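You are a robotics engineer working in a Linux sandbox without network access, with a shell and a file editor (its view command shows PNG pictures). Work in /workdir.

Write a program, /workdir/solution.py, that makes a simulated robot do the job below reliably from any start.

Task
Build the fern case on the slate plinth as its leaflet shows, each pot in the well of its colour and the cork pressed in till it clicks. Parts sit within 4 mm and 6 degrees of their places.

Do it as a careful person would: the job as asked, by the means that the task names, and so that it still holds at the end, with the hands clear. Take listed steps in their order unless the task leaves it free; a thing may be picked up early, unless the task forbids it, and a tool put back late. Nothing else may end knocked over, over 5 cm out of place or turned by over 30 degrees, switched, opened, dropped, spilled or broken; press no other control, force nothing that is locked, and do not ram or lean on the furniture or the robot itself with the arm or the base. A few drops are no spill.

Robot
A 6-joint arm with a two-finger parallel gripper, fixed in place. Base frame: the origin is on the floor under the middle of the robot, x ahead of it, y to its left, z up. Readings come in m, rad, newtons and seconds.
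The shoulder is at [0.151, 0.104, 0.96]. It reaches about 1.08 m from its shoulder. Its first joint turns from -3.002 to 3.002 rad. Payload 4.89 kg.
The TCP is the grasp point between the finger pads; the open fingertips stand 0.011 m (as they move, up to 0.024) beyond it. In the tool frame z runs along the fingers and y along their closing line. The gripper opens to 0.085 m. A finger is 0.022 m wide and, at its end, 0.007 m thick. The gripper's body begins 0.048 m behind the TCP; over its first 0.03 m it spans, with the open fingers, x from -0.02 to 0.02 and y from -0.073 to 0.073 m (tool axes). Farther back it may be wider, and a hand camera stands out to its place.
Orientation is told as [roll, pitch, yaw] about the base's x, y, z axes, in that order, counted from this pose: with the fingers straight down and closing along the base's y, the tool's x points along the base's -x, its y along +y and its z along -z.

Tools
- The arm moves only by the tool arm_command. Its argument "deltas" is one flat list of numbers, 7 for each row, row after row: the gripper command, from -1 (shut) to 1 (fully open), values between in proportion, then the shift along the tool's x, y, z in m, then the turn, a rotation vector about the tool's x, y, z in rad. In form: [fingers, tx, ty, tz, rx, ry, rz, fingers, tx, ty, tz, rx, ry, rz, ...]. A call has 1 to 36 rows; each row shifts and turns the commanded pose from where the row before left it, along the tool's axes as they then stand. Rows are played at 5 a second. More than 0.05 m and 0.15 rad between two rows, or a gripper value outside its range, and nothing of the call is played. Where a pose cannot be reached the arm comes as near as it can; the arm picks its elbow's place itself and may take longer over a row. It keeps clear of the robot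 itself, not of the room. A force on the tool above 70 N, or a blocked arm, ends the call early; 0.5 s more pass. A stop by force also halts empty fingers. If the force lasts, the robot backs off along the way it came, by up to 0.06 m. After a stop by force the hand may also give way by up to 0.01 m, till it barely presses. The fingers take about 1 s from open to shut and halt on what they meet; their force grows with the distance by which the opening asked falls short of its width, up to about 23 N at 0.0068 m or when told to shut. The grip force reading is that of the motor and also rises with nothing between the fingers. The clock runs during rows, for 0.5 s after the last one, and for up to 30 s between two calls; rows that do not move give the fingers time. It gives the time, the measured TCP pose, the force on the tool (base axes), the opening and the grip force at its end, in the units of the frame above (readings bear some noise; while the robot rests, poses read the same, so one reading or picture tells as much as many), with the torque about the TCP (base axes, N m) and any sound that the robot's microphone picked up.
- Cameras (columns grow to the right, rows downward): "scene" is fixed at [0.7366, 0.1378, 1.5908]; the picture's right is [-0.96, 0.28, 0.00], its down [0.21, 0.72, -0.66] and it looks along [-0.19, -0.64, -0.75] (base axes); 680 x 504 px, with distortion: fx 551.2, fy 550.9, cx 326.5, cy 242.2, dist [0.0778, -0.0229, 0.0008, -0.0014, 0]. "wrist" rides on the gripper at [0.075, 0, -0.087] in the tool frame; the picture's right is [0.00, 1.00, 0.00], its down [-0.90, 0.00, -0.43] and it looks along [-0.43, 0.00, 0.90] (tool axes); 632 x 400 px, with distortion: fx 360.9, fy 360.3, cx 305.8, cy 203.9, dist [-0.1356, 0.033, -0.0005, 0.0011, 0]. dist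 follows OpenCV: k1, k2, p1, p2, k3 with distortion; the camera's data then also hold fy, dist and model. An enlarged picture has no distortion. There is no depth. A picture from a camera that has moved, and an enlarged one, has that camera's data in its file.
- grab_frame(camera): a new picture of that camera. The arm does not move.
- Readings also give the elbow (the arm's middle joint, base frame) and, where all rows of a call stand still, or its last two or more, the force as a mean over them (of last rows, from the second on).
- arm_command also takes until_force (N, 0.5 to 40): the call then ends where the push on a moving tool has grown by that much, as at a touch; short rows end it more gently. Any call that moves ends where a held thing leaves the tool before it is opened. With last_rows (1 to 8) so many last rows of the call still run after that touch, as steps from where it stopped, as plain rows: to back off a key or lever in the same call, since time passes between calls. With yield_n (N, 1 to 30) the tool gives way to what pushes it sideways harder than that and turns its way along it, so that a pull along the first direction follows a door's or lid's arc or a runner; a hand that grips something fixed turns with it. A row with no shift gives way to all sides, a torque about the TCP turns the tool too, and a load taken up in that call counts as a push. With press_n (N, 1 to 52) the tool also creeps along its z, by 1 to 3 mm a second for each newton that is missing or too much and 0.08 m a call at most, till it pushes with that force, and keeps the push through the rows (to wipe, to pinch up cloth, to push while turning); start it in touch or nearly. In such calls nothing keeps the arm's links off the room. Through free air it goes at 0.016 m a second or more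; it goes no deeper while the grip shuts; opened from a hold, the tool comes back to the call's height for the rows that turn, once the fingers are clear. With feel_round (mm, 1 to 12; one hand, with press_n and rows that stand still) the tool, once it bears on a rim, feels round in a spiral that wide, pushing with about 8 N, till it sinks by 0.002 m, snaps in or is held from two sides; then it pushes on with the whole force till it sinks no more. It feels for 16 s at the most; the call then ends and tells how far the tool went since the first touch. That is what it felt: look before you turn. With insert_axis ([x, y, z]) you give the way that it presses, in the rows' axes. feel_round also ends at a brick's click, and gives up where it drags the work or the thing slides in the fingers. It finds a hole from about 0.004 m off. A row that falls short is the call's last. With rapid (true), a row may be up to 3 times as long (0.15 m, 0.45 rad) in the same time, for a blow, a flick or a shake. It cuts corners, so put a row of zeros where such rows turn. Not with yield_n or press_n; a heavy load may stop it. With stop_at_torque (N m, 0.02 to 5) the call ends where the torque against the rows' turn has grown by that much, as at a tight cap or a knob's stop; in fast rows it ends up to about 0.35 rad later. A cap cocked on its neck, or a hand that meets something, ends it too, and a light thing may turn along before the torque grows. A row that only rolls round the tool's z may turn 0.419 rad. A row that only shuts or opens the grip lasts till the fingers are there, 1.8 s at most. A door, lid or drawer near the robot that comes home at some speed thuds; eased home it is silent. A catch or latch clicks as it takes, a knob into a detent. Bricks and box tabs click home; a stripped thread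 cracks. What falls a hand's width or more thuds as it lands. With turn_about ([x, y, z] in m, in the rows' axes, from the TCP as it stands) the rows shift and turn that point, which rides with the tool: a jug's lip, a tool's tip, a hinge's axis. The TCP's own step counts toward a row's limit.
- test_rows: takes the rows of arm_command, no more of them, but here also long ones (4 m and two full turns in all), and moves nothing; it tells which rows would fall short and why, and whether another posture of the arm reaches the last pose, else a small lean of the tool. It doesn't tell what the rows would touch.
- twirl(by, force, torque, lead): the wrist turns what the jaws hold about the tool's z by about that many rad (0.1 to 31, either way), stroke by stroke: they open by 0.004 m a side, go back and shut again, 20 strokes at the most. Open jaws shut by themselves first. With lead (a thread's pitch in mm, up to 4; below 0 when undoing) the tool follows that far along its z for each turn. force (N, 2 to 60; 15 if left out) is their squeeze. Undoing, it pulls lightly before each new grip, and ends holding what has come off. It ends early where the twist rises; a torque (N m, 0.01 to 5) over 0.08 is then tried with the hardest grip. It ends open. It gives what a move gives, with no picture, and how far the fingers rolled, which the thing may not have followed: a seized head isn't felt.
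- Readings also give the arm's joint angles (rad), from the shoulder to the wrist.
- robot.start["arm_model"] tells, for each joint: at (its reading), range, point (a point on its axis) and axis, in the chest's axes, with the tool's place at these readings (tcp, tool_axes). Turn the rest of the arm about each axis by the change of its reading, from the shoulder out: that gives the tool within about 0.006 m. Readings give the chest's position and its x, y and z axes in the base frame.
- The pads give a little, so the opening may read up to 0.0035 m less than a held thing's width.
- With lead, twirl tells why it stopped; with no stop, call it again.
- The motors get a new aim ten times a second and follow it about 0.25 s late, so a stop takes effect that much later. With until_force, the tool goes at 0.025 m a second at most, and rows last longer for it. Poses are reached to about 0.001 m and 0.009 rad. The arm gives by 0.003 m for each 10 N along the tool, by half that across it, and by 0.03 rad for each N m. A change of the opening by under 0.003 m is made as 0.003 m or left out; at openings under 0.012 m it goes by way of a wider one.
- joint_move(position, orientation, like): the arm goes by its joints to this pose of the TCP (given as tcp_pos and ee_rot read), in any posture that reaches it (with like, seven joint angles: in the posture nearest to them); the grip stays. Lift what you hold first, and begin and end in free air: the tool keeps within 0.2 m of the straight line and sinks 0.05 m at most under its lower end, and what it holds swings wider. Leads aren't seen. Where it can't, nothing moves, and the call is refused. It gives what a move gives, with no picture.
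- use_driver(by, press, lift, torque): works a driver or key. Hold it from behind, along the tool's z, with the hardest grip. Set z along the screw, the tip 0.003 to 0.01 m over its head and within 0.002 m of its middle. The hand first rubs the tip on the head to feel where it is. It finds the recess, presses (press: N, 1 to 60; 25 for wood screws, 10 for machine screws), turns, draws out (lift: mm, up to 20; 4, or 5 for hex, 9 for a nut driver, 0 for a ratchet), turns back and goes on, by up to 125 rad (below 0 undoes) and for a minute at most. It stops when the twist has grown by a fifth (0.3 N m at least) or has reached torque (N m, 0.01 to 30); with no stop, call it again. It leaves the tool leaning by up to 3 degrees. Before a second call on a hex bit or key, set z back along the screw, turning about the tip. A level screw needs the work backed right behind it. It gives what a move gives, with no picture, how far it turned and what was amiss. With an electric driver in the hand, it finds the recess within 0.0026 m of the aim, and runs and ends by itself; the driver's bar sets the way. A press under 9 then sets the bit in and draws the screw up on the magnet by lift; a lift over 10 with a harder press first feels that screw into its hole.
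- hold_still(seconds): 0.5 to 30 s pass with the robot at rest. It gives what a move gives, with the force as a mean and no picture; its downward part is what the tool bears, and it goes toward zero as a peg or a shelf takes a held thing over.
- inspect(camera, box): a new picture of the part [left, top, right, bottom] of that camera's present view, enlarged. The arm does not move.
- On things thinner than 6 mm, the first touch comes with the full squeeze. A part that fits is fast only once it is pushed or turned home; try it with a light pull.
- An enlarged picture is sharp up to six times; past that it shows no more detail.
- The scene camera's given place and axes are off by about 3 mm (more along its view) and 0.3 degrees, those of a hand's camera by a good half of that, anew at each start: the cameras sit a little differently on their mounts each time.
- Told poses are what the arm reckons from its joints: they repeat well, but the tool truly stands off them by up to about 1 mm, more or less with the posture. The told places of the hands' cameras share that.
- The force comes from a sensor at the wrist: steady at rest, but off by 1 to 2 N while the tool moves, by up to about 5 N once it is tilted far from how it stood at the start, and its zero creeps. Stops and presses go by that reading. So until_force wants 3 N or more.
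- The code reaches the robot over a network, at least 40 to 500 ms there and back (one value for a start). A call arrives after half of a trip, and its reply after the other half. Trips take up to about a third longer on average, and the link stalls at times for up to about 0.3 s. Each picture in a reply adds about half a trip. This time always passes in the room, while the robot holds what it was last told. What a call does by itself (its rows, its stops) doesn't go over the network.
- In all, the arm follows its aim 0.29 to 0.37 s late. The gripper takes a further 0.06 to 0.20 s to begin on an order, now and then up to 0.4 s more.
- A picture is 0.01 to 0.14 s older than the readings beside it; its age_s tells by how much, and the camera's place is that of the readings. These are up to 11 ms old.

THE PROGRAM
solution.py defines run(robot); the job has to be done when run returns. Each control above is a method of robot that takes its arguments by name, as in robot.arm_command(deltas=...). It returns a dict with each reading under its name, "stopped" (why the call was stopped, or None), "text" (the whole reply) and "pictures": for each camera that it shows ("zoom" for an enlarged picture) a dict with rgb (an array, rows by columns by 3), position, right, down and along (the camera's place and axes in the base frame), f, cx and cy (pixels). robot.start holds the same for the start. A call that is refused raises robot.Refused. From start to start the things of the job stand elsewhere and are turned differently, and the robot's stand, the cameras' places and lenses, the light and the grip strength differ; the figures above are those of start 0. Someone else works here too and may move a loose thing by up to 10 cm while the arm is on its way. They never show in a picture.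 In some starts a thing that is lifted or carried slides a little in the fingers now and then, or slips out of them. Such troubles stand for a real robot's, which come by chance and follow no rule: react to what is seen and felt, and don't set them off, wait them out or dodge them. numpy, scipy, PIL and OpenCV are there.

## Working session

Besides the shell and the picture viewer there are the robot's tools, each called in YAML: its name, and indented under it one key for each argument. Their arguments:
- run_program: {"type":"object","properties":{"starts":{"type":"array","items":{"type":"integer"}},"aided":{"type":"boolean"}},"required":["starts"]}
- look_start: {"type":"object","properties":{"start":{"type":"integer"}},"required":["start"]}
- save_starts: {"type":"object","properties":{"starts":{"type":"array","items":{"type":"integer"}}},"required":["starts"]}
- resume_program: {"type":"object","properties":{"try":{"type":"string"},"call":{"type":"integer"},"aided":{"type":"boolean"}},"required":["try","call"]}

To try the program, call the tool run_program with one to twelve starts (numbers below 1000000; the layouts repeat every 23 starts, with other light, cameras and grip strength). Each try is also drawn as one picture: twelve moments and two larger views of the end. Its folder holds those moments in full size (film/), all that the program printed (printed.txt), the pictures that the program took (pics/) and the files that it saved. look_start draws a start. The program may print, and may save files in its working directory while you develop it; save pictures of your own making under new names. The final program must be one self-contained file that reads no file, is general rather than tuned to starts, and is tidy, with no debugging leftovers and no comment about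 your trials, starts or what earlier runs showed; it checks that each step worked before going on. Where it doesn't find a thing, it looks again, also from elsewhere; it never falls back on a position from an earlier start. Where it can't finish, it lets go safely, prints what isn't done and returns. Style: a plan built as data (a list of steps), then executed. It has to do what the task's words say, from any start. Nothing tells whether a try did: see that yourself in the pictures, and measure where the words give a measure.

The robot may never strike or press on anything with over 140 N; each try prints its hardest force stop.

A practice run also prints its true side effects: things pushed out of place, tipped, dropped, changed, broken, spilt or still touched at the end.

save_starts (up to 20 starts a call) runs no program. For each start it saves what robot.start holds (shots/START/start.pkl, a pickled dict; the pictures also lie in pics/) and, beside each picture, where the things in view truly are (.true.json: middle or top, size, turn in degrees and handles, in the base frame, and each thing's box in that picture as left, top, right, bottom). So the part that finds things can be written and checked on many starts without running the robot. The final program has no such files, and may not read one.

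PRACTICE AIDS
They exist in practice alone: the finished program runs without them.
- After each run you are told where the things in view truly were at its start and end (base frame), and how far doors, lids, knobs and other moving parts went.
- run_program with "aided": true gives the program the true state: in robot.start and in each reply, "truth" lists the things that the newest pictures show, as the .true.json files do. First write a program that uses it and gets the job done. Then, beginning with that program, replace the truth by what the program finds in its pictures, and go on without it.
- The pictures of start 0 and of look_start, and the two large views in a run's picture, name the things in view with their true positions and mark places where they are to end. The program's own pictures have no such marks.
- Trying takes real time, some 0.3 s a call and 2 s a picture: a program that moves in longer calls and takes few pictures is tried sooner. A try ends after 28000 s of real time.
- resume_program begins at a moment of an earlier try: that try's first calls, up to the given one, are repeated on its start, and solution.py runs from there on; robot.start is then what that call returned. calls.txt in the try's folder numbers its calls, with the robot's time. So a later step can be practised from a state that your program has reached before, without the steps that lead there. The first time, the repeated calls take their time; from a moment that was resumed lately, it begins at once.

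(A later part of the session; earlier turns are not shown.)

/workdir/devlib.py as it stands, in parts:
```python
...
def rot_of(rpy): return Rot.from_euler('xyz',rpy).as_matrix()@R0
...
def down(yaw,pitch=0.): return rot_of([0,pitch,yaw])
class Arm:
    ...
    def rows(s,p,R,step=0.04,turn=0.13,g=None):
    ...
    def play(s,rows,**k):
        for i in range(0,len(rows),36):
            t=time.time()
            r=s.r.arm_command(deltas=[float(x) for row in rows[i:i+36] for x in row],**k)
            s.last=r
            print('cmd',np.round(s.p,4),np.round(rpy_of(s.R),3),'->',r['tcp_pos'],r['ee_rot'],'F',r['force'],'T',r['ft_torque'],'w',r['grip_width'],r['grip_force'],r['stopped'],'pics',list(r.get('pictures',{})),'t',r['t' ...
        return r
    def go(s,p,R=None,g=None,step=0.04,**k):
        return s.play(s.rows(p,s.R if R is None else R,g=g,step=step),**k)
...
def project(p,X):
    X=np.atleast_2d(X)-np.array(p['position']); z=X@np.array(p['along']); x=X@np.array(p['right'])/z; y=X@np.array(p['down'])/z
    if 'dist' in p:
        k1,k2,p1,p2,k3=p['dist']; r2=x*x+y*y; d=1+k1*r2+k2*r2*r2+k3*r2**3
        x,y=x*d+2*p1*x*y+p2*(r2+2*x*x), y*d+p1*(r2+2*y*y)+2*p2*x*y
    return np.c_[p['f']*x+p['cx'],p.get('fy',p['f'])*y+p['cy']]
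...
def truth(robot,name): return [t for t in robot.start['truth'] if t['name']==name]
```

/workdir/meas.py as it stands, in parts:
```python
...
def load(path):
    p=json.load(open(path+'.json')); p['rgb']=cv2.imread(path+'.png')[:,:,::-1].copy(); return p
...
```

View /workdir/tmp/a.png

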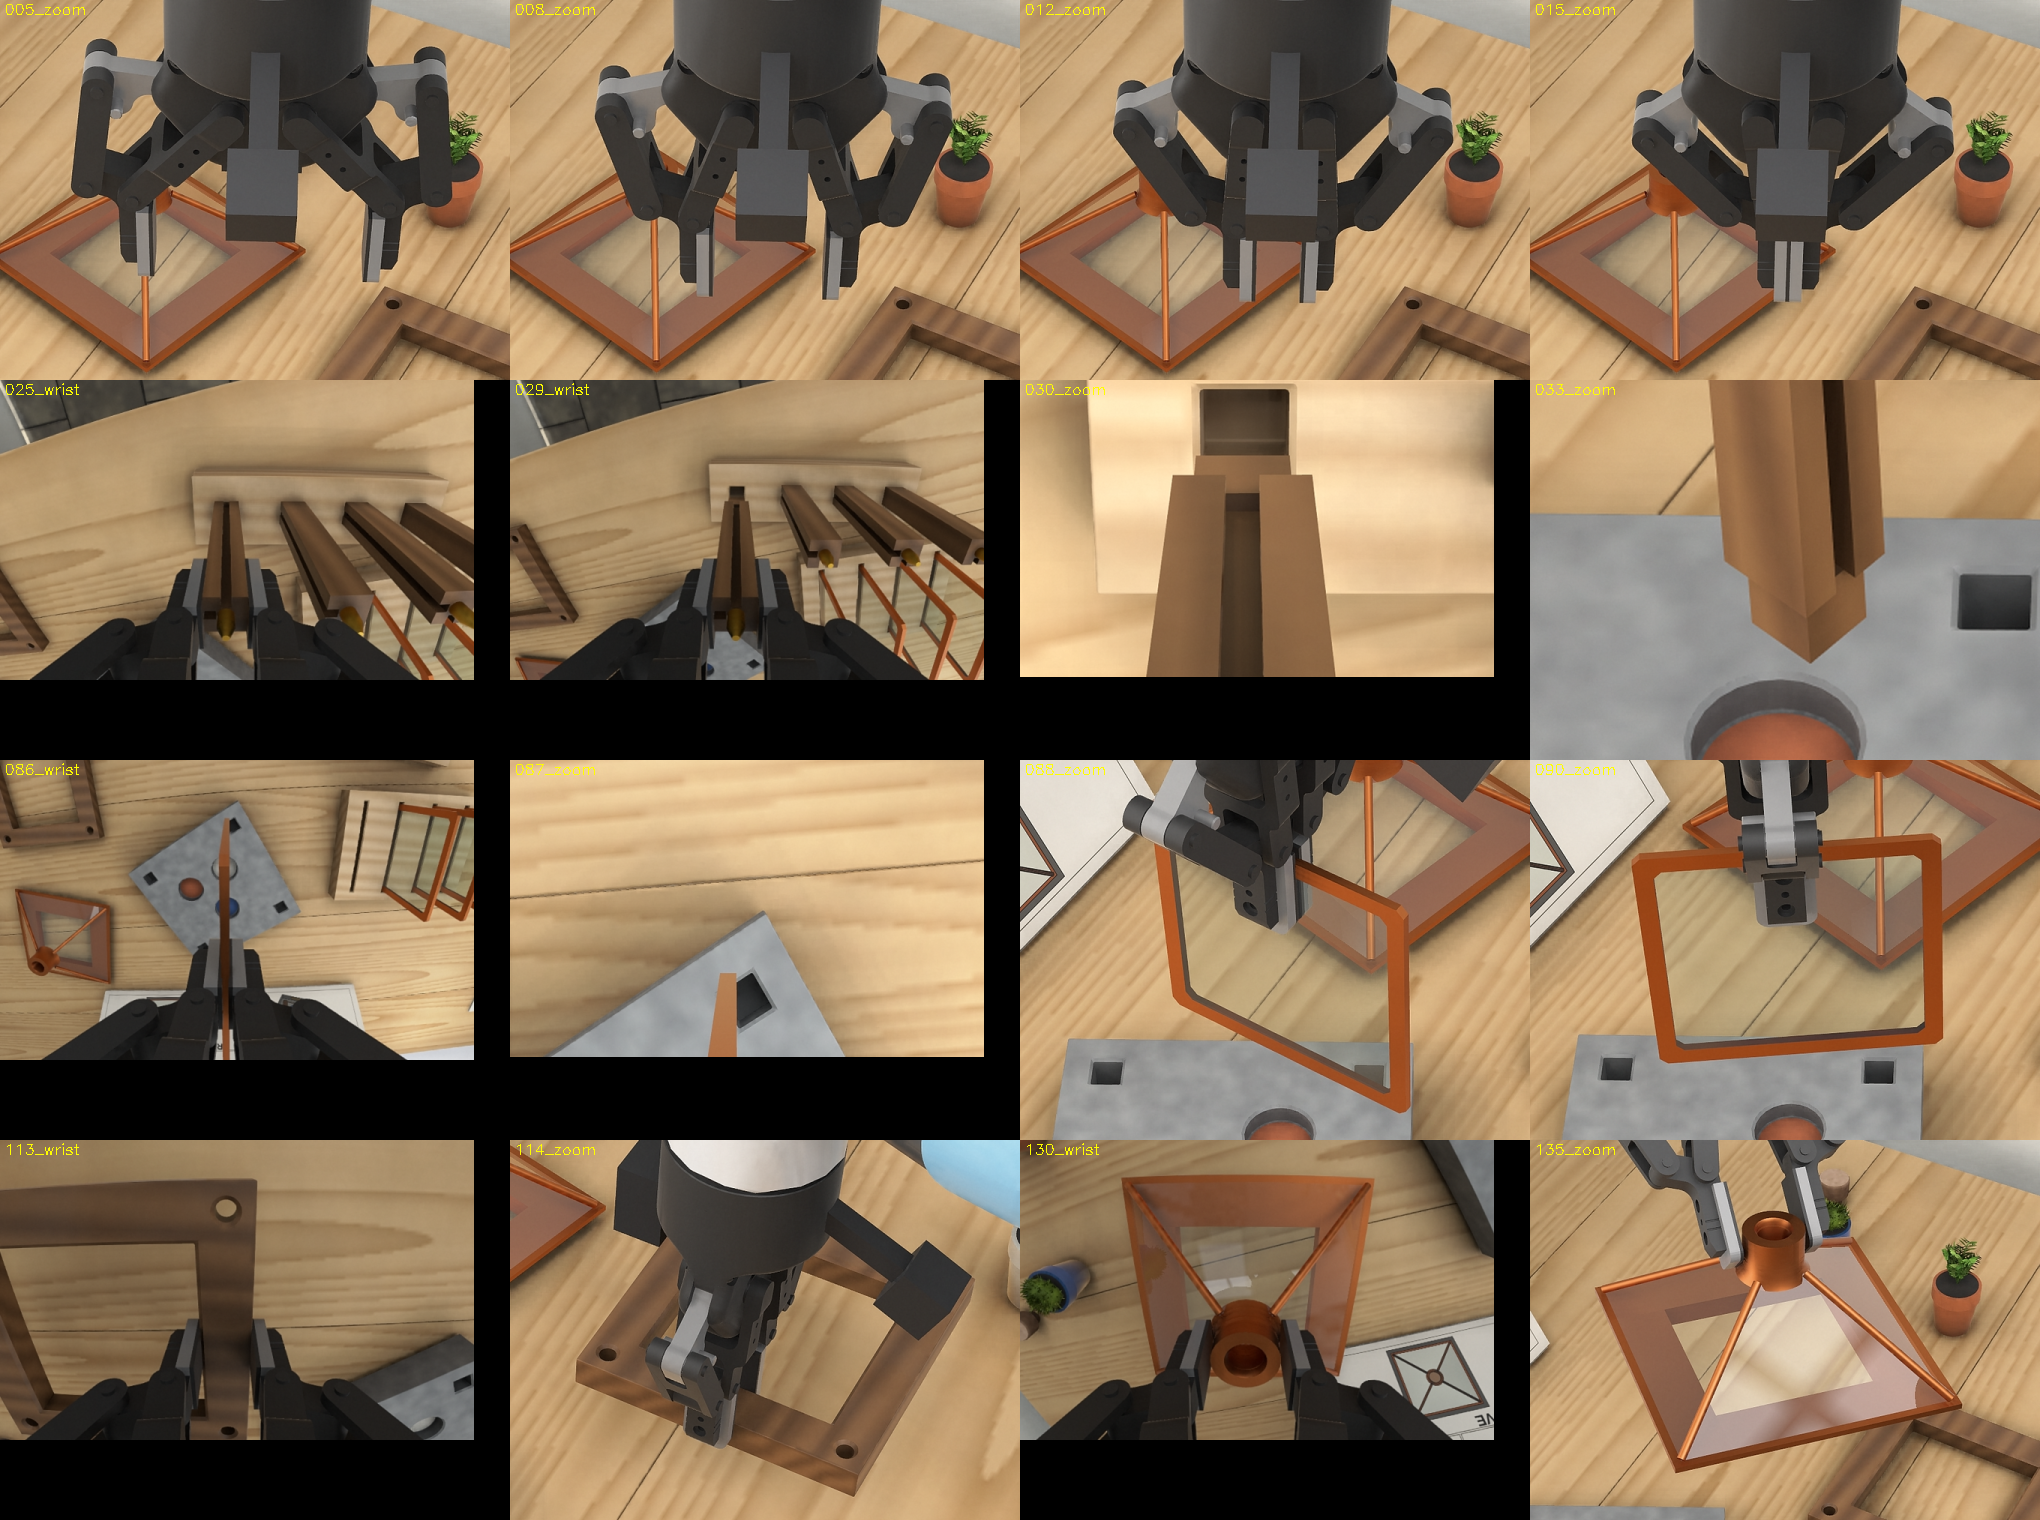

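```bash
cd /workdir; cat > solution.py <<'EOF'
import sys; sys.path.insert(0,'/workdir')
from devlib import *
import builtins, devlib
def run(robot):
    a=Arm(robot); devlib.print=lambda *x:None
    def exact(tag):
        w=robot.inspect(camera='wrist',box=[200,100,400,300])['pictures']['zoom']
        A=np.array([w['right'],w['down'],w['along']]).T
        if 'M' not in exact.__dict__:
            exact.M=rot_of(robot.start['ee_rot']).T@A; exact.t=np.array([0.075,0,-0.087])
        R=A@exact.M.T; p=w['position']-R@exact.t
        e=(p-a.p)*1000; r=Rot.from_matrix(R@a.R.T).as_rotvec()*1000
        tip=(p+R@[0,0,0.1]-a.p-a.R@[0,0,0.1])*1000
        print(tag,'err',np.round(e,2),'rot',np.round(r,1),'tip',np.round(tip,2),'tcp',np.round((a.last['tcp_pos']-a.p)*1000,1))
    exact('start')
    rng=np.random.default_rng(0)
    c=np.array([0.66,-0.5,0.97]); R=down(-0.7); tan=np.array([0.64,0.77,0])
    a.go(c,R); exact('there')
    still=[[1,0,0,0,0,0,0]]
    for style in range(3):
        for k in range(6):
            t=c+np.r_[rng.uniform(-1.5e-3,1.5e-3,2),0]
            Rt=Rot.from_rotvec(rng.uniform(-3e-3,3e-3,3)).as_matrix()@R
            if style==0: rows=a.rows(t+[0,0,0.01],Rt)+still+a.rows(t,Rt,step=0.005)
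            if style==1: rows=a.rows(t+[0,0,0.01]+0.004*tan,Rot.from_rotvec([0.015,-0.012,-0.02]).as_matrix()@Rt)+still+a.rows(t,Rt,step=0.006)
            if style==2: rows=a.rows(t+[0,0,0.006]+0.003*tan,Rot.from_rotvec([0.015,-0.012,-0.02]).as_matrix()@Rt)+still+a.rows(t,Rt,step=0.001)
            a.play(rows); exact(f'style{style}')
            if k>=3:
                for j in range(2):
                    a.go(a.p-[0,0,0.003],step=0.001); exact('   down')
    for j in range(8):
        a.go(a.p+0.0002*tan); exact('  tan')
    for j in range(8):
        a.go(a.p-0.0002*tan); exact('  -tan')
EOF
```

```text
(no output)
```

run_program:
  starts: [0]
  aided: true

```text
start 0: the program ran to its end; ended at 114 s after 107 calls; force stops 0; side effects: none; picture: runs/006_start0/film.png
truly, at the start (base frame, m): slate plinth middle [0.641, -0.497, 0.755], turned 73.0 degrees; fern pot middle [0.314, -0.705, 0.778], turned -166.0 degrees; nerve plant pot middle [0.223, -0.572, 0.778], turned 168.0 degrees; moss pot middle [0.384, -0.801, 0.769], turned 151.0 degrees; corner post middle [0.704, -0.194, 0.819], turned -58.0 degrees; corner post middle [0.662, -0.22, 0.819], turned -148.0 degrees; corner post middle [0.619, -0.247, 0.819], turned -148.0 degrees; corner post middle [0.577, -0.273, 0.819], turned 122.0 degrees; clear pane middle [0.835, -0.252, 0.803], turned -49.0 degrees; clear pane middle [0.802, -0.281, 0.803], turned -49.0 degrees; clear pane middle [0.769, -0.311, 0.803], turned -49.0 degrees; clear pane middle [0.736, -0.34, 0.803], turned -49.0 degrees; oak frame middle [0.385, -0.539, 0.748], turned -136.0 degrees; glazed roof middle [0.516, -0.716, 0.78], turned -150.0 degrees; vent cork middle [0.352, -0.875, 0.753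], turned -35.0 degrees; post holder middle [0.641, -0.233, 0.753], turned -148.0 degrees
truly, at the end (base frame, m): slate plinth middle [0.641, -0.497, 0.755], turned 73.0 degrees; fern pot middle [0.314, -0.705, 0.778], turned -166.0 degrees; nerve plant pot middle [0.223, -0.572, 0.778], turned 168.0 degrees; moss pot middle [0.384, -0.801, 0.769], turned 151.0 degrees; corner post middle [0.704, -0.194, 0.819], turned -58.0 degrees; corner post middle [0.662, -0.22, 0.819], turned -148.0 degrees; corner post middle [0.619, -0.247, 0.819], turned -148.0 degrees; corner post middle [0.577, -0.273, 0.819], turned 122.0 degrees; clear pane middle [0.835, -0.252, 0.803], turned -49.0 degrees; clear pane middle [0.802, -0.281, 0.803], turned -49.0 degrees; clear pane middle [0.769, -0.311, 0.803], turned -49.0 degrees; clear pane middle [0.736, -0.34, 0.803], turned -49.0 degrees; oak frame middle [0.385, -0.539, 0.748], turned -136.0 degrees; glazed roof middle [0.516, -0.716, 0.78], turned -150.0 degrees; vent cork middle [0.352, -0.875, 0.753], turned -35.0 degrees; fern case leaflet middle [0.835, -0.695, 0.873], turned -137.0 degrees
cp [0.2 0.3 2.5]
style2 err [ 1.49 -0.56  2.93] rot [-5.1 -1.6 -3.9] tip [ 1.65 -1.08  2.93] tcp [ 0.5 -0.6  2.6]
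style2 err [ 0.91 -0.06  2.83] rot [-1.2 -2.6 -2.5] tip [ 1.17 -0.18  2.84] tcp [-0.4  0.3  2.4]
style2 err [2.06 0.28 2.01] rot [-4.5  4.8 -5.2] tip [ 1.57 -0.17  2.02] tcp [0.7 0.7 1.6]
style2 err [1.12 0.53 2.7 ] rot [ 0.5 -0.3 -4.9] tip [1.15 0.59 2.7 ] tcp [0.1 0.9 2.3]
   down err [1.34 0.34 2.4 ] rot [ 0.7 -0.5 -5.1] tip [1.39 0.41 2.4 ] tcp [0.2 0.8 2. ]
   down err [1.34 0.34 2.3 ] rot [ 0.6 -0.5 -4.8] tip [1.39 0.41 2.3 ] tcp [0.  0.7 1.9]
style2 err [2.15 0.91 2.36] rot [-3.4  1.8 -6.4] tip [1.98 0.56 2.36] tcp [0.7 1.5 1.8]
   down err [1.96 0.9  2.59] rot [-3.8  1.8 -6.1] tip [1.77 0.52 2.6 ] tcp [0.8 1.1 2.2]
   down err [2.17 0.65 3.02] rot [-4.2  1.5 -6.3] tip [2.02 0.22 3.03] tcp [0.9 0.9 2.7]
style2 err [2.48 1.47 2.74] rot [-3.   5.5 -7.4] tip [1.92 1.17 2.74] tcp [1.2 1.7 2.3]
   down err [2.38 1.36 2.94] rot [-3.   5.6 -7.6] tip [1.82 1.06 2.94] tcp [1.  1.6 2.4]
   down err [2.39 1.14 3.15] rot [-3.   5.3 -7.8] tip [1.86 0.84 3.16] tcp [1.2 1.8 2.6]
  tan err [2.27 1.   3.15] rot [-3.   5.3 -7.6] tip [1.73 0.7  3.16] tcp [1.1 1.7 2.7]
  tan err [2.14 0.84 3.15] rot [-3.   5.3 -7.7] tip [1.61 0.53 3.16] tcp [0.9 1.6 2.7]
  tan err [2.01 0.68 3.15] rot [-3.   5.3 -7.7] tip [1.48 0.37 3.16] tcp [0.8 1.4 2.7]
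  tan err [1.88 0.53 3.15] rot [-3.   5.3 -7.7] tip [1.35 0.22 3.16] tcp [0.7 1.3 2.7]
  tan err [2.06 1.39 2.77] rot [-3.1  5.3 -7.4] tip [1.52 1.08 2.77] tcp [0.6 1.5 2. ]
  tan err [1.94 1.15 2.85] rot [-3.   5.3 -7.3] tip [1.41 0.85 2.86] tcp [0.6 1.6 2.2]
  tan err [1.81 1.   2.85] rot [-3.   5.3 -7.3] tip [1.29 0.69 2.86] tcp [0.5 1.5 2.2]
  tan err [1.69 0.84 2.85] rot [-3.   5.3 -7.3] tip [1.16 0.54 2.86] tcp [0.4 1.3 2.2]
  -tan err [1.81 1.   2.85] rot [-3.   5.3 -7.3] tip [1.29 0.69 2.86] tcp [0.5 1.5 2.2]
  -tan err [1.94 1.15 2.85] rot [-3.   5.3 -7.3] tip [1.41 0.85 2.86] tcp [0.6 1.6 2.2]
  -tan err [2.07 1.3  2.75] rot [-3.   5.3 -7.3] tip [1.54 1.   2.76] tcp [0.8 1.8 2.2]
  -tan err [2.2  1.46 2.85] rot [-3.   5.3 -7.3] tip [1.67 1.16 2.86] tcp [0.9 2.  2.2]
  -tan err [2.09 0.81 3.24] rot [-2.9  5.5 -7.5] tip [1.54 0.51 3.24] tcp [0.7 1.1 2.6]
  -tan err [2.22 0.96 3.25] rot [-3.   5.5 -7.4] tip [1.67 0.66 3.26] tcp [0.8 1.3 2.6]
  -tan err [2.35 1.12 3.24] rot [-3.   5.5 -7.4] tip [1.79 0.82 3.24] tcp [1.  1.4 2.6]
  -tan err [2.48 1.27 3.24] rot [-3.   5.5 -7.4] tip [1.92 0.97 3.24] tcp [1.1 1.6 2.6]
```

```bash
cd /workdir; cat runs/006_start0/printed.txt
```

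```text
start err [ 1.39 -0.01  0.21] rot [0. 0. 0.] tip [ 1.39 -0.02  0.22] tcp [0. 0. 0.]
there err [ 1.24 -0.52  0.22] rot [ 0.7 -4.3  2.4] tip [ 1.66 -0.46  0.23] tcp [ 0.4 -0.3 -0.1]
style0 err [ 1.36 -0.65  0.24] rot [ 3.  -1.4  0.8] tip [ 1.5  -0.35  0.24] tcp [ 0.1 -0.4 -0.3]
style0 err [ 1.57 -0.66  0.37] rot [-1.2 -5.   0.2] tip [ 2.07 -0.78  0.38] tcp [ 0.2 -0.6 -0.2]
style0 err [ 1.13 -0.17  0.56] rot [-2.1 -1.7  1.3] tip [ 1.29 -0.38  0.56] tcp [-0.   0.3  0.4]
style0 err [ 1.88 -0.18  0.64] rot [ 0.2 -3.3  3.8] tip [ 2.21 -0.16  0.64] tcp [0.6 0.3 0.4]
   down err [ 1.83 -0.2   0.83] rot [ 0.3 -3.   3.3] tip [ 2.13 -0.17  0.85] tcp [0.5 0.2 0.1]
   down err [1.64 0.11 1.02] rot [ 0.4 -3.2  3.3] tip [1.95 0.15 1.02] tcp [0.6 0.2 0.2]
style0 err [ 1.59 -0.91  1.34] rot [-0.7 -5.4  2. ] tip [ 2.13 -1.    1.34] tcp [ 0.2 -0.3  0.5]
   down err [ 1.44 -0.78  1.35] rot [-0.8 -5.5  2.6] tip [ 1.98 -0.86  1.36] tcp [ 0.4 -0.2  1. ]
   down err [ 1.58 -0.37  1.22] rot [-0.4 -5.3  2.1] tip [ 2.1  -0.41  1.22] tcp [ 0.2 -0.1  1. ]
style0 err [ 1.24 -0.52  2.  ] rot [-1.7  1.4  2.3] tip [ 1.09 -0.7   2.  ] tcp [0.  0.  1.4]
   down err [ 1.34 -0.3   1.9 ] rot [-1.3  1.2  2.1] tip [ 1.22 -0.44  1.9 ] tcp [ 0.  -0.1  1.3]
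   down err [ 1.34 -0.46  2.12] rot [-1.9  1.2  2.1] tip [ 1.22 -0.66  2.12] tcp [0.1 0.1 1.4]
style1 err [ 1.12 -0.29  1.88] rot [-2.7 -0.3  0.1] tip [ 1.15 -0.56  1.89] tcp [-0.3 -0.3  1.7]
style1 err [ 1.48 -0.43  1.84] rot [-2.8 -1.2  2.3] tip [ 1.6  -0.71  1.84] tcp [-0.  -0.3  1.3]
style1 err [ 1.52 -0.86  2.  ] rot [-0.4  2.5  0.9] tip [ 1.27 -0.9   2.01] tcp [ 0.2 -0.4  1.9]
style1 err [ 1.66 -0.55  1.73] rot [-2.4  1.6 -2.2] tip [ 1.5  -0.78  1.74] tcp [ 0.2 -0.3  1.4]
   down err [ 1.74 -0.68  1.85] rot [-2.6  1.6 -2.4] tip [ 1.58 -0.94  1.85] tcp [ 0.4 -0.3  1.6]
   down err [ 1.87 -0.67  2.25] rot [-2.7  1.5 -2. ] tip [ 1.72 -0.95  2.25] tcp [ 0.4 -0.5  1.8]
style1 err [ 1.61 -0.79  2.24] rot [-3.   2.6  1.3] tip [ 1.34 -1.09  2.25] tcp [ 0.5 -0.3  2.2]
   down err [ 1.6  -0.61  2.24] rot [-3.2  2.7  1.2] tip [ 1.32 -0.93  2.25] tcp [ 0.4 -0.2  1.5]
   down err [ 1.62 -0.61  2.36] rot [-3.2  2.5  1.1] tip [ 1.37 -0.93  2.37] tcp [ 0.8 -0.7  2.1]
style1 err [ 1.39 -0.2   2.58] rot [-2.1 -1.1 -2.7] tip [ 1.49 -0.41  2.59] tcp [0.4 0.1 2.2]
   down err [ 1.47 -0.2   2.67] rot [-2.1 -1.1 -2.6] tip [ 1.57 -0.41  2.67] tcp [0.5 0.1 2.5]
   down err [ 1.39 -0.08  3.15] rot [-1.9 -1.  -2.5] tip [ 1.49 -0.27  3.15] tcp [0.2 0.3 2.5]
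style2 err [ 1.49 -0.56  2.93] rot [-5.1 -1.6 -3.9] tip [ 1.65 -1.08  2.93] tcp [ 0.5 -0.6  2.6]
style2 err [ 0.91 -0.06  2.83] rot [-1.2 -2.6 -2.5] tip [ 1.17 -0.18  2.84] tcp [-0.4  0.3  2.4]
style2 err [2.06 0.28 2.01] rot [-4.5  4.8 -5.2] tip [ 1.57 -0.17  2.02] tcp [0.7 0.7 1.6]
style2 err [1.12 0.53 2.7 ] rot [ 0.5 -0.3 -4.9] tip [1.15 0.59 2.7 ] tcp [0.1 0.9 2.3]
   down err [1.34 0.34 2.4 ] rot [ 0.7 -0.5 -5.1] tip [1.39 0.41 2.4 ] tcp [0.2 0.8 2. ]
   down err [1.34 0.34 2.3 ] rot [ 0.6 -0.5 -4.8] tip [1.39 0.41 2.3 ] tcp [0.  0.7 1.9]
style2 err [2.15 0.91 2.36] rot [-3.4  1.8 -6.4] tip [1.98 0.56 2.36] tcp [0.7 1.5 1.8]
   down err [1.96 0.9  2.59] rot [-3.8  1.8 -6.1] tip [1.77 0.52 2.6 ] tcp [0.8 1.1 2.2]
   down err [2.17 0.65 3.02] rot [-4.2  1.5 -6.3] tip [2.02 0.22 3.03] tcp [0.9 0.9 2.7]
style2 err [2.48 1.47 2.74] rot [-3.   5.5 -7.4] tip [1.92 1.17 2.74] tcp [1.2 1.7 2.3]
   down err [2.38 1.36 2.94] rot [-3.   5.6 -7.6] tip [1.82 1.06 2.94] tcp [1.  1.6 2.4]
   down err [2.39 1.14 3.15] rot [-3.   5.3 -7.8] tip [1.86 0.84 3.16] tcp [1.2 1.8 2.6]
  tan err [2.27 1.   3.15] rot [-3.   5.3 -7.6] tip [1.73 0.7  3.16] tcp [1.1 1.7 2.7]
  tan err [2.14 0.84 3.15] rot [-3.   5.3 -7.7] tip [1.61 0.53 3.16] tcp [0.9 1.6 2.7]
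  tan err [2.01 0.68 3.15] rot [-3.   5.3 -7.7] tip [1.48 0.37 3.16] tcp [0.8 1.4 2.7]
  tan err [1.88 0.53 3.15] rot [-3.   5.3 -7.7] tip [1.35 0.22 3.16] tcp [0.7 1.3 2.7]
  tan err [2.06 1.39 2.77] rot [-3.1  5.3 -7.4] tip [1.52 1.08 2.77] tcp [0.6 1.5 2. ]
  tan err [1.94 1.15 2.85] rot [-3.   5.3 -7.3] tip [1.41 0.85 2.86] tcp [0.6 1.6 2.2]
  tan err [1.81 1.   2.85] rot [-3.   5.3 -7.3] tip [1.29 0.69 2.86] tcp [0.5 1.5 2.2]
  tan err [1.69 0.84 2.85] rot [-3.   5.3 -7.3] tip [1.16 0.54 2.86] tcp [0.4 1.3 2.2]
  -tan err [1.81 1.   2.85] rot [-3.   5.3 -7.3] tip [1.29 0.69 2.86] tcp [0.5 1.5 2.2]
  -tan err [1.94 1.15 2.85] rot [-3.   5.3 -7.3] tip [1.41 0.85 2.86] tcp [0.6 1.6 2.2]
  -tan err [2.07 1.3  2.75] rot [-3.   5.3 -7.3] tip [1.54 1.   2.76] tcp [0.8 1.8 2.2]
  -tan err [2.2  1.46 2.85] rot [-3.   5.3 -7.3] tip [1.67 1.16 2.86] tcp [0.9 2.  2.2]
  -tan err [2.09 0.81 3.24] rot [-2.9  5.5 -7.5] tip [1.54 0.51 3.24] tcp [0.7 1.1 2.6]
  -tan err [2.22 0.96 3.25] rot [-3.   5.5 -7.4] tip [1.67 0.66 3.26] tcp [0.8 1.3 2.6]
  -tan err [2.35 1.12 3.24] rot [-3.   5.5 -7.4] tip [1.79 0.82 3.24] tcp [1.  1.4 2.6]
  -tan err [2.48 1.27 3.24] rot [-3.   5.5 -7.4] tip [1.92 0.97 3.24] tcp [1.1 1.6 2.6]
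```

```bash
cd /workdir; python3 - <<'EOF'
import pickle, numpy as np
np.set_printoptions(precision=4,suppress=True,linewidth=160)
for i in range(12):
    d=pickle.load(open(f'shots/{i}/start.pkl','rb')); w=d['pictures']['wrist']; m=d['arm_model']
    R=np.array(m['tool_axes']).T
    s=d['pictures']['scene']; t=(0.74-s['position'][2])/s['along'][2]; c=s['position']+t*s['along']
    print(i,R.T@(w['position']-d['tcp_pos'])*1000,R.T@w['along'],R.T@w['right'],(np.array(m['tcp'])+[0,0,.96]-d['tcp_pos'])*1000, c[:2], np.degrees(np.arctan2(c[1],c[0]-.06)).round())
EOF
mkdir -p parts; cat > parts/a_base.py <<'EOF'
"""Builds the fern case on its slate plinth, in the order of its leaflet.

The parts are found by colour in a survey of the table and then measured by fitting their
edges in enlarged pictures. Each part is measured again in the fingers, lined up with its
place, lowered under a force guard and looked at once more after it is let go.
Lengths are in metres, angles in radians, and poses are 4 x 4 matrices.
"""
import itertools
import math
from dataclasses import dataclass, field

import cv2
import numpy as np
from scipy.ndimage import gaussian_filter1d
from scipy.spatial.transform import Rotation

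MM = 0.001
DEG = math.pi / 180
QUARTER = math.pi / 2
UP = np.array([0.0, 0.0, 1.0])
FINGERS_DOWN = np.diag([-1.0, 1.0, -1.0, 1.0])


class Setback(Exception):
    """An attempt failed in a way that another attempt may mend."""


class Stuck(Exception):
    """The job can't go on."""


# ------------------------------------------------------------------------------- poses

def unit(vector):
    return np.asarray(vector, float) / np.linalg.norm(vector)


def wrap(angle, period=2 * math.pi):
    return (angle + period / 2) % period - period / 2


def twist(shift=(0, 0, 0), turn=(0, 0, 0)):
    matrix = np.eye(4)
    matrix[:3, :3] = Rotation.from_rotvec(turn).as_matrix()
    matrix[:3, 3] = shift
    return matrix


def pose(x=0.0, y=0.0, z=0.0, yaw=0.0):
    return twist((x, y, z), (0, 0, yaw))


def inverse(matrix):
    result = np.eye(4)
    result[:3, :3] = matrix[:3, :3].T
    result[:3, 3] = -matrix[:3, :3].T @ matrix[:3, 3]
    return result


def apply(matrix, points):
    return np.asarray(points, float) @ matrix[:3, :3].T + matrix[:3, 3]


def shifted(matrix, shift):
    return twist(shift) @ matrix


def raised(matrix, height):
    return shifted(matrix, height * UP)


def turned(matrix, turn, about):
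    """The pose turned by a rotation vector of the base frame about a point."""
    return twist(about, turn) @ shifted(matrix, -np.asarray(about))


def turn_of(matrix):
    return Rotation.from_matrix(matrix[:3, :3]).as_rotvec()


def yaw_of(matrix):
    """The turn about the vertical that is left when the tilt is taken out."""
    return math.atan2(matrix[1, 0] - matrix[0, 1], matrix[0, 0] + matrix[1, 1])


def tilt_of(matrix):
    return math.acos(np.clip(matrix[2, 2], -1, 1))


def levelled(matrix):
    return pose(*matrix[:3, 3], yaw_of(matrix))


def gap(a, b):
    """Distance and angle between two poses."""
    return np.linalg.norm(a[:3, 3] - b[:3, 3]), np.linalg.norm(turn_of(inverse(a) @ b))


def between(a, b, share):
    result = a @ twist(turn=share * turn_of(inverse(a) @ b))
    result[:3, 3] = a[:3, 3] + share * (b[:3, 3] - a[:3, 3])
    return result


def frame_of(position, axes):
    """The pose whose x, y and z axes are nearest to the three given directions."""
    matrix = twist(position)
    matrix[:3, :3] = Rotation.from_matrix(np.transpose(axes)).as_matrix()
    return matrix


EOF
cat > parts/c_arm.py <<'EOF'
# --------------------------------------------------------------------------------- arm

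FULL_OPENING = 85 * MM
REACH_MARGIN = 8 * MM
ROLL_LIMIT = 2.9
MAX_ROWS = 36


class Linkage:
    """What the arm reaches in its present posture, from the robot's own arm model."""

    def __init__(self, start):
        model = start["arm_model"]
        point = np.array(model["point"]) + start["chest position"]
        side = np.array(model["axis"][1])
        tcp = np.array(model["tcp"]) + start["chest position"]
        along = np.array(model["tool_axes"][2])

        def in_plane(vector):
            return np.linalg.norm(vector - (vector @ side) * side)

        self.base = point[0]
        self.span = in_plane(point[3] - point[1]) + in_plane(point[4] - point[3])
        self.hand = (tcp - point[5]) @ along
        centre = tcp - self.hand * along
        self.offset = (centre - self.base) @ side
        self.wrist = in_plane(centre - point[4])

    def bearing(self, point):
        """The angle of the first joint that brings the wrist's centre over a point."""
        x, y = point[:2] - self.base[:2]
        return math.atan2(y, x) - math.asin(min(1.0, self.offset / math.hypot(x, y)))

    def solve(self, tool):
        """How much reach is left at a pose of the tool, and the angle of the last joint."""
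        along = tool[:3, 2]
        centre = tool[:3, 3] - self.hand * along
        bearing = self.bearing(centre)
        side = np.array([-math.sin(bearing), math.cos(bearing), 0.0])
        outward = unit(np.cross(along, side))
        stretch = centre - self.wrist * outward - self.offset * side - self.base
        roll = math.atan2(tool[:3, 0] @ np.cross(outward, along), -tool[:3, 0] @ outward)
        return self.span - np.linalg.norm(stretch), roll

    def slack(self, tool):
        return self.solve(tool)[0]

    def within_reach(self, tool, pivot, margin=REACH_MARGIN):
        """The pose leant towards the robot about a point, just as far as the reach asks."""
        if self.slack(tool) >= margin:
            return tool
        axis = np.cross(unit((pivot - self.base) * [1, 1, 0]), UP)
        low, high = 0.0, 1.0
        for _ in range(12):
            lean = (low + high) / 2
            if self.slack(turned(tool, lean * axis, pivot)) >= margin:
                high = lean
            else:
                low = lean
        return turned(tool, high * axis, pivot)

    def swing(self, a, b, pivot, share):
        """A pose between two, rolled the way round that the last joint allows."""
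        def parts(tool):
            upright = tool @ FINGERS_DOWN
            bearing = self.bearing(tool[:3, 3] - self.hand * tool[:3, 2])
            yaw = bearing + wrap(yaw_of(upright) - bearing)
            return np.r_[apply(tool, pivot), turn_of(upright @ pose(yaw=-yaw)), yaw]

        mix = (1 - share) * parts(a) + share * parts(b)
        return twist(mix[:3], mix[3:6]) @ pose(yaw=mix[6]) @ FINGERS_DOWN @ twist(-pivot)


class Arm:
    """Moves the tool and keeps its latest readings."""

    def __init__(self, robot):
        self.robot = robot
        self.linkage = Linkage(robot.start)
        self.command = 1.0
        self.read(robot.start)

    def read(self, reply):
        self.reply = reply
        self.tool = twist(reply["tcp_pos"], Rotation.from_euler("xyz", reply["ee_rot"]).as_rotvec())
        self.tool = self.tool @ FINGERS_DOWN
        self.opening = reply["grip_width"]
        self.force = np.array(reply.get("mean force", reply["force"]))

    def play(self, rows, **options):
        """Plays rows of shift and turn; tells why they were stopped, if they were."""
        for first in range(0, len(rows), MAX_ROWS):
            deltas = [float(value) for row in rows[first:first + MAX_ROWS]
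                      for value in (self.command, *row)]
            self.read(self.robot.arm_command(deltas=deltas, **options))
            if self.reply["stopped"]:
                return self.reply["stopped"]
        return None

    def follow(self, poses, step=40 * MM, **options):
        """Takes the tool through the poses, with rows of at most the given length."""
        rows, last = [], self.tool
        for target in poses:
            distance, angle = gap(last, target)
            count = max(1, math.ceil(max(distance / step, angle / 0.14) - 1e-6))
            origin = last
            for index in range(1, count + 1):
                ahead = between(origin, target, index / count)
                delta = inverse(last) @ ahead
                rows.append(np.r_[delta[:3, 3], turn_of(delta)])
                last = ahead
        return self.play(rows, **options)

    def fingers(self, opening):
        self.command = float(np.clip(2 * opening / FULL_OPENING - 1, -1, 1))
        self.play([np.zeros(6)])

    def rest(self, seconds=0.5):
        self.read(self.robot.hold_still(seconds=seconds))


EOF
cat > solution.py <<'EOF'
import sys, pickle
exec(open('/workdir/parts/a_base.py').read()+open('/workdir/parts/c_arm.py').read())
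def run(robot):
    arm=Arm(robot); L=arm.linkage
    print(L.span,L.hand,L.offset,L.wrist,L.base, L.solve(arm.tool))
    s=robot.start['pictures']['scene']; c=s['position']+s['along']*(0.74-s['position'][2])/s['along'][2]
    az=math.atan2(c[1]-L.base[1],c[0]-L.base[0])
    data=[]; truth={}
    def note(r):
        for t in r['truth']: truth[(t['name'],tuple(t['centre']))]=t
    def go(T):
        arm.follow([L.swing(arm.tool,T,np.zeros(3),k/10) for k in range(1,11)]); arm.rest()
    for d in (0.45,0,-0.45):
        go(pose(L.base[0]+0.5*math.cos(az+d),0.5*math.sin(az+d),1.15,az+d)@FINGERS_DOWN)
        r=robot.grab_frame(camera='wrist'); note(r); data.append(('wrist',r['pictures']['wrist'],arm.tool,arm.opening))
    r=robot.grab_frame(camera='scene'); note(r); data.append(('scene',r['pictures']['scene'],arm.tool,arm.opening))
    pl=[t for t in truth.values() if t['name']=='slate plinth'][0]; c=np.array([*pl['centre'][:2],0.771])
    b=robot.start['pictures']['scene']; 
    import devlib
    X=np.array([[x,y,0] for x in (-.11,.11) for y in (-.11,.11)])+c; uv=devlib.project(b,X)
    r=robot.inspect(camera='scene',box=[int(v) for v in (*uv.min(0),*uv.max(0))]); data.append(('scenezoom',r['pictures']['zoom'],arm.tool,arm.opening))
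    bz=L.bearing(c)
    for dy,pitch in ((1.9,0),(0,0),(-1.9,0),(0,0.4),(0,-0.35)):
        T=pose(yaw=bz+dy)@twist(turn=(0,pitch,0))@FINGERS_DOWN
        T[:3,3]=c-T[:3,:3]@(np.array([-0.43,0,0.9028])*(0.27 if pitch>=0 else 0.33)+[0.075,0,-0.087])
        T=L.within_reach(T,c)
        go(T); r=robot.inspect(camera='wrist',box=[110,60,502,345]); data.append(('cal',r['pictures']['zoom'],arm.tool,arm.opening))
    st={k:v for k,v in robot.start.items()}
    pickle.dump(dict(data=data,truth=list(truth.values()),start=st),open('survey.pkl','wb'))
EOF
sed -i '1a sys.path.insert(0,"/workdir")' solution.py
```

```text
0 [ 73.6349  -0.245  -87.2704] [-0.4294 -0.001   0.9031] [-0.001   1.      0.0006] [ 0.1  0.1 -0. ] [ 0.5209 -0.5881] -52.0
1 [ 76.6174  -0.5164 -87.3846] [-0.4307  0.      0.9025] [-0.0006  1.     -0.0003] [-0.3 -0.1  0. ] [ 0.5715 -0.448 ] -41.0
2 [ 74.2086  -0.5061 -87.2926] [-0.4305 -0.0007  0.9026] [-0.0004  1.      0.0006] [-0.1 -0.1  0.1] [ 0.5862 -0.6607] -51.0
3 [ 75.252    0.9498 -86.8545] [-0.4301  0.0006  0.9027] [ 0.0005  1.     -0.0004] [ 0.   0.  -0.2] [ 0.439 -0.497] -53.0
4 [ 73.8748  -0.8771 -87.173 ] [-0.4315  0.0002  0.9021] [0.0004 1.     0.    ] [ 0.2  0.  -0.1] [ 0.5235 -0.52  ] -48.0
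5 [ 74.6914   1.1013 -87.4074] [-0.4287  0.0004  0.9034] [ 0.0001  1.     -0.0003] [ 0.1  0.  -0. ] [ 0.5015 -0.6461] -56.0
6 [ 75.7562  -0.5463 -87.4373] [-0.4299  0.      0.9029] [-0.001   1.     -0.0005] [ 0.  -0.2  0. ] [ 0.5294 -0.5899] -51.0
7 [ 73.965   -0.1424 -87.6296] [-0.4305  0.      0.9026] [0.0003 1.     0.0001] [0.2 0.1 0. ] [ 0.5516 -0.5137] -46.0
8 [ 73.8     -0.0198 -87.6001] [-0.4299  0.0009  0.9029] [-0.0002  1.     -0.001 ] [ 0.2 -0.1  0.1] [ 0.6052 -0.5394] -45.0
9 [ 75.8605   1.239  -87.0468] [-0.43   -0.0003  0.9028] [-0.0017  1.     -0.0005] [ 0.   0.1 -0.1] [ 0.4929 -0.5696] -53.0
10 [ 75.3001  -0.7361 -87.1996] [-0.4291  0.0005  0.9033] [-0.0001  1.     -0.0005] [ 0.   0.1 -0.1] [ 0.5065 -0.4992] -48.0
11 [ 76.0471   0.8342 -87.2445] [-0.4322 -0.      0.9018] [0.0012 1.     0.0005] [0.2 0.1 0.1] [ 0.5498 -0.5109] -46.0
```

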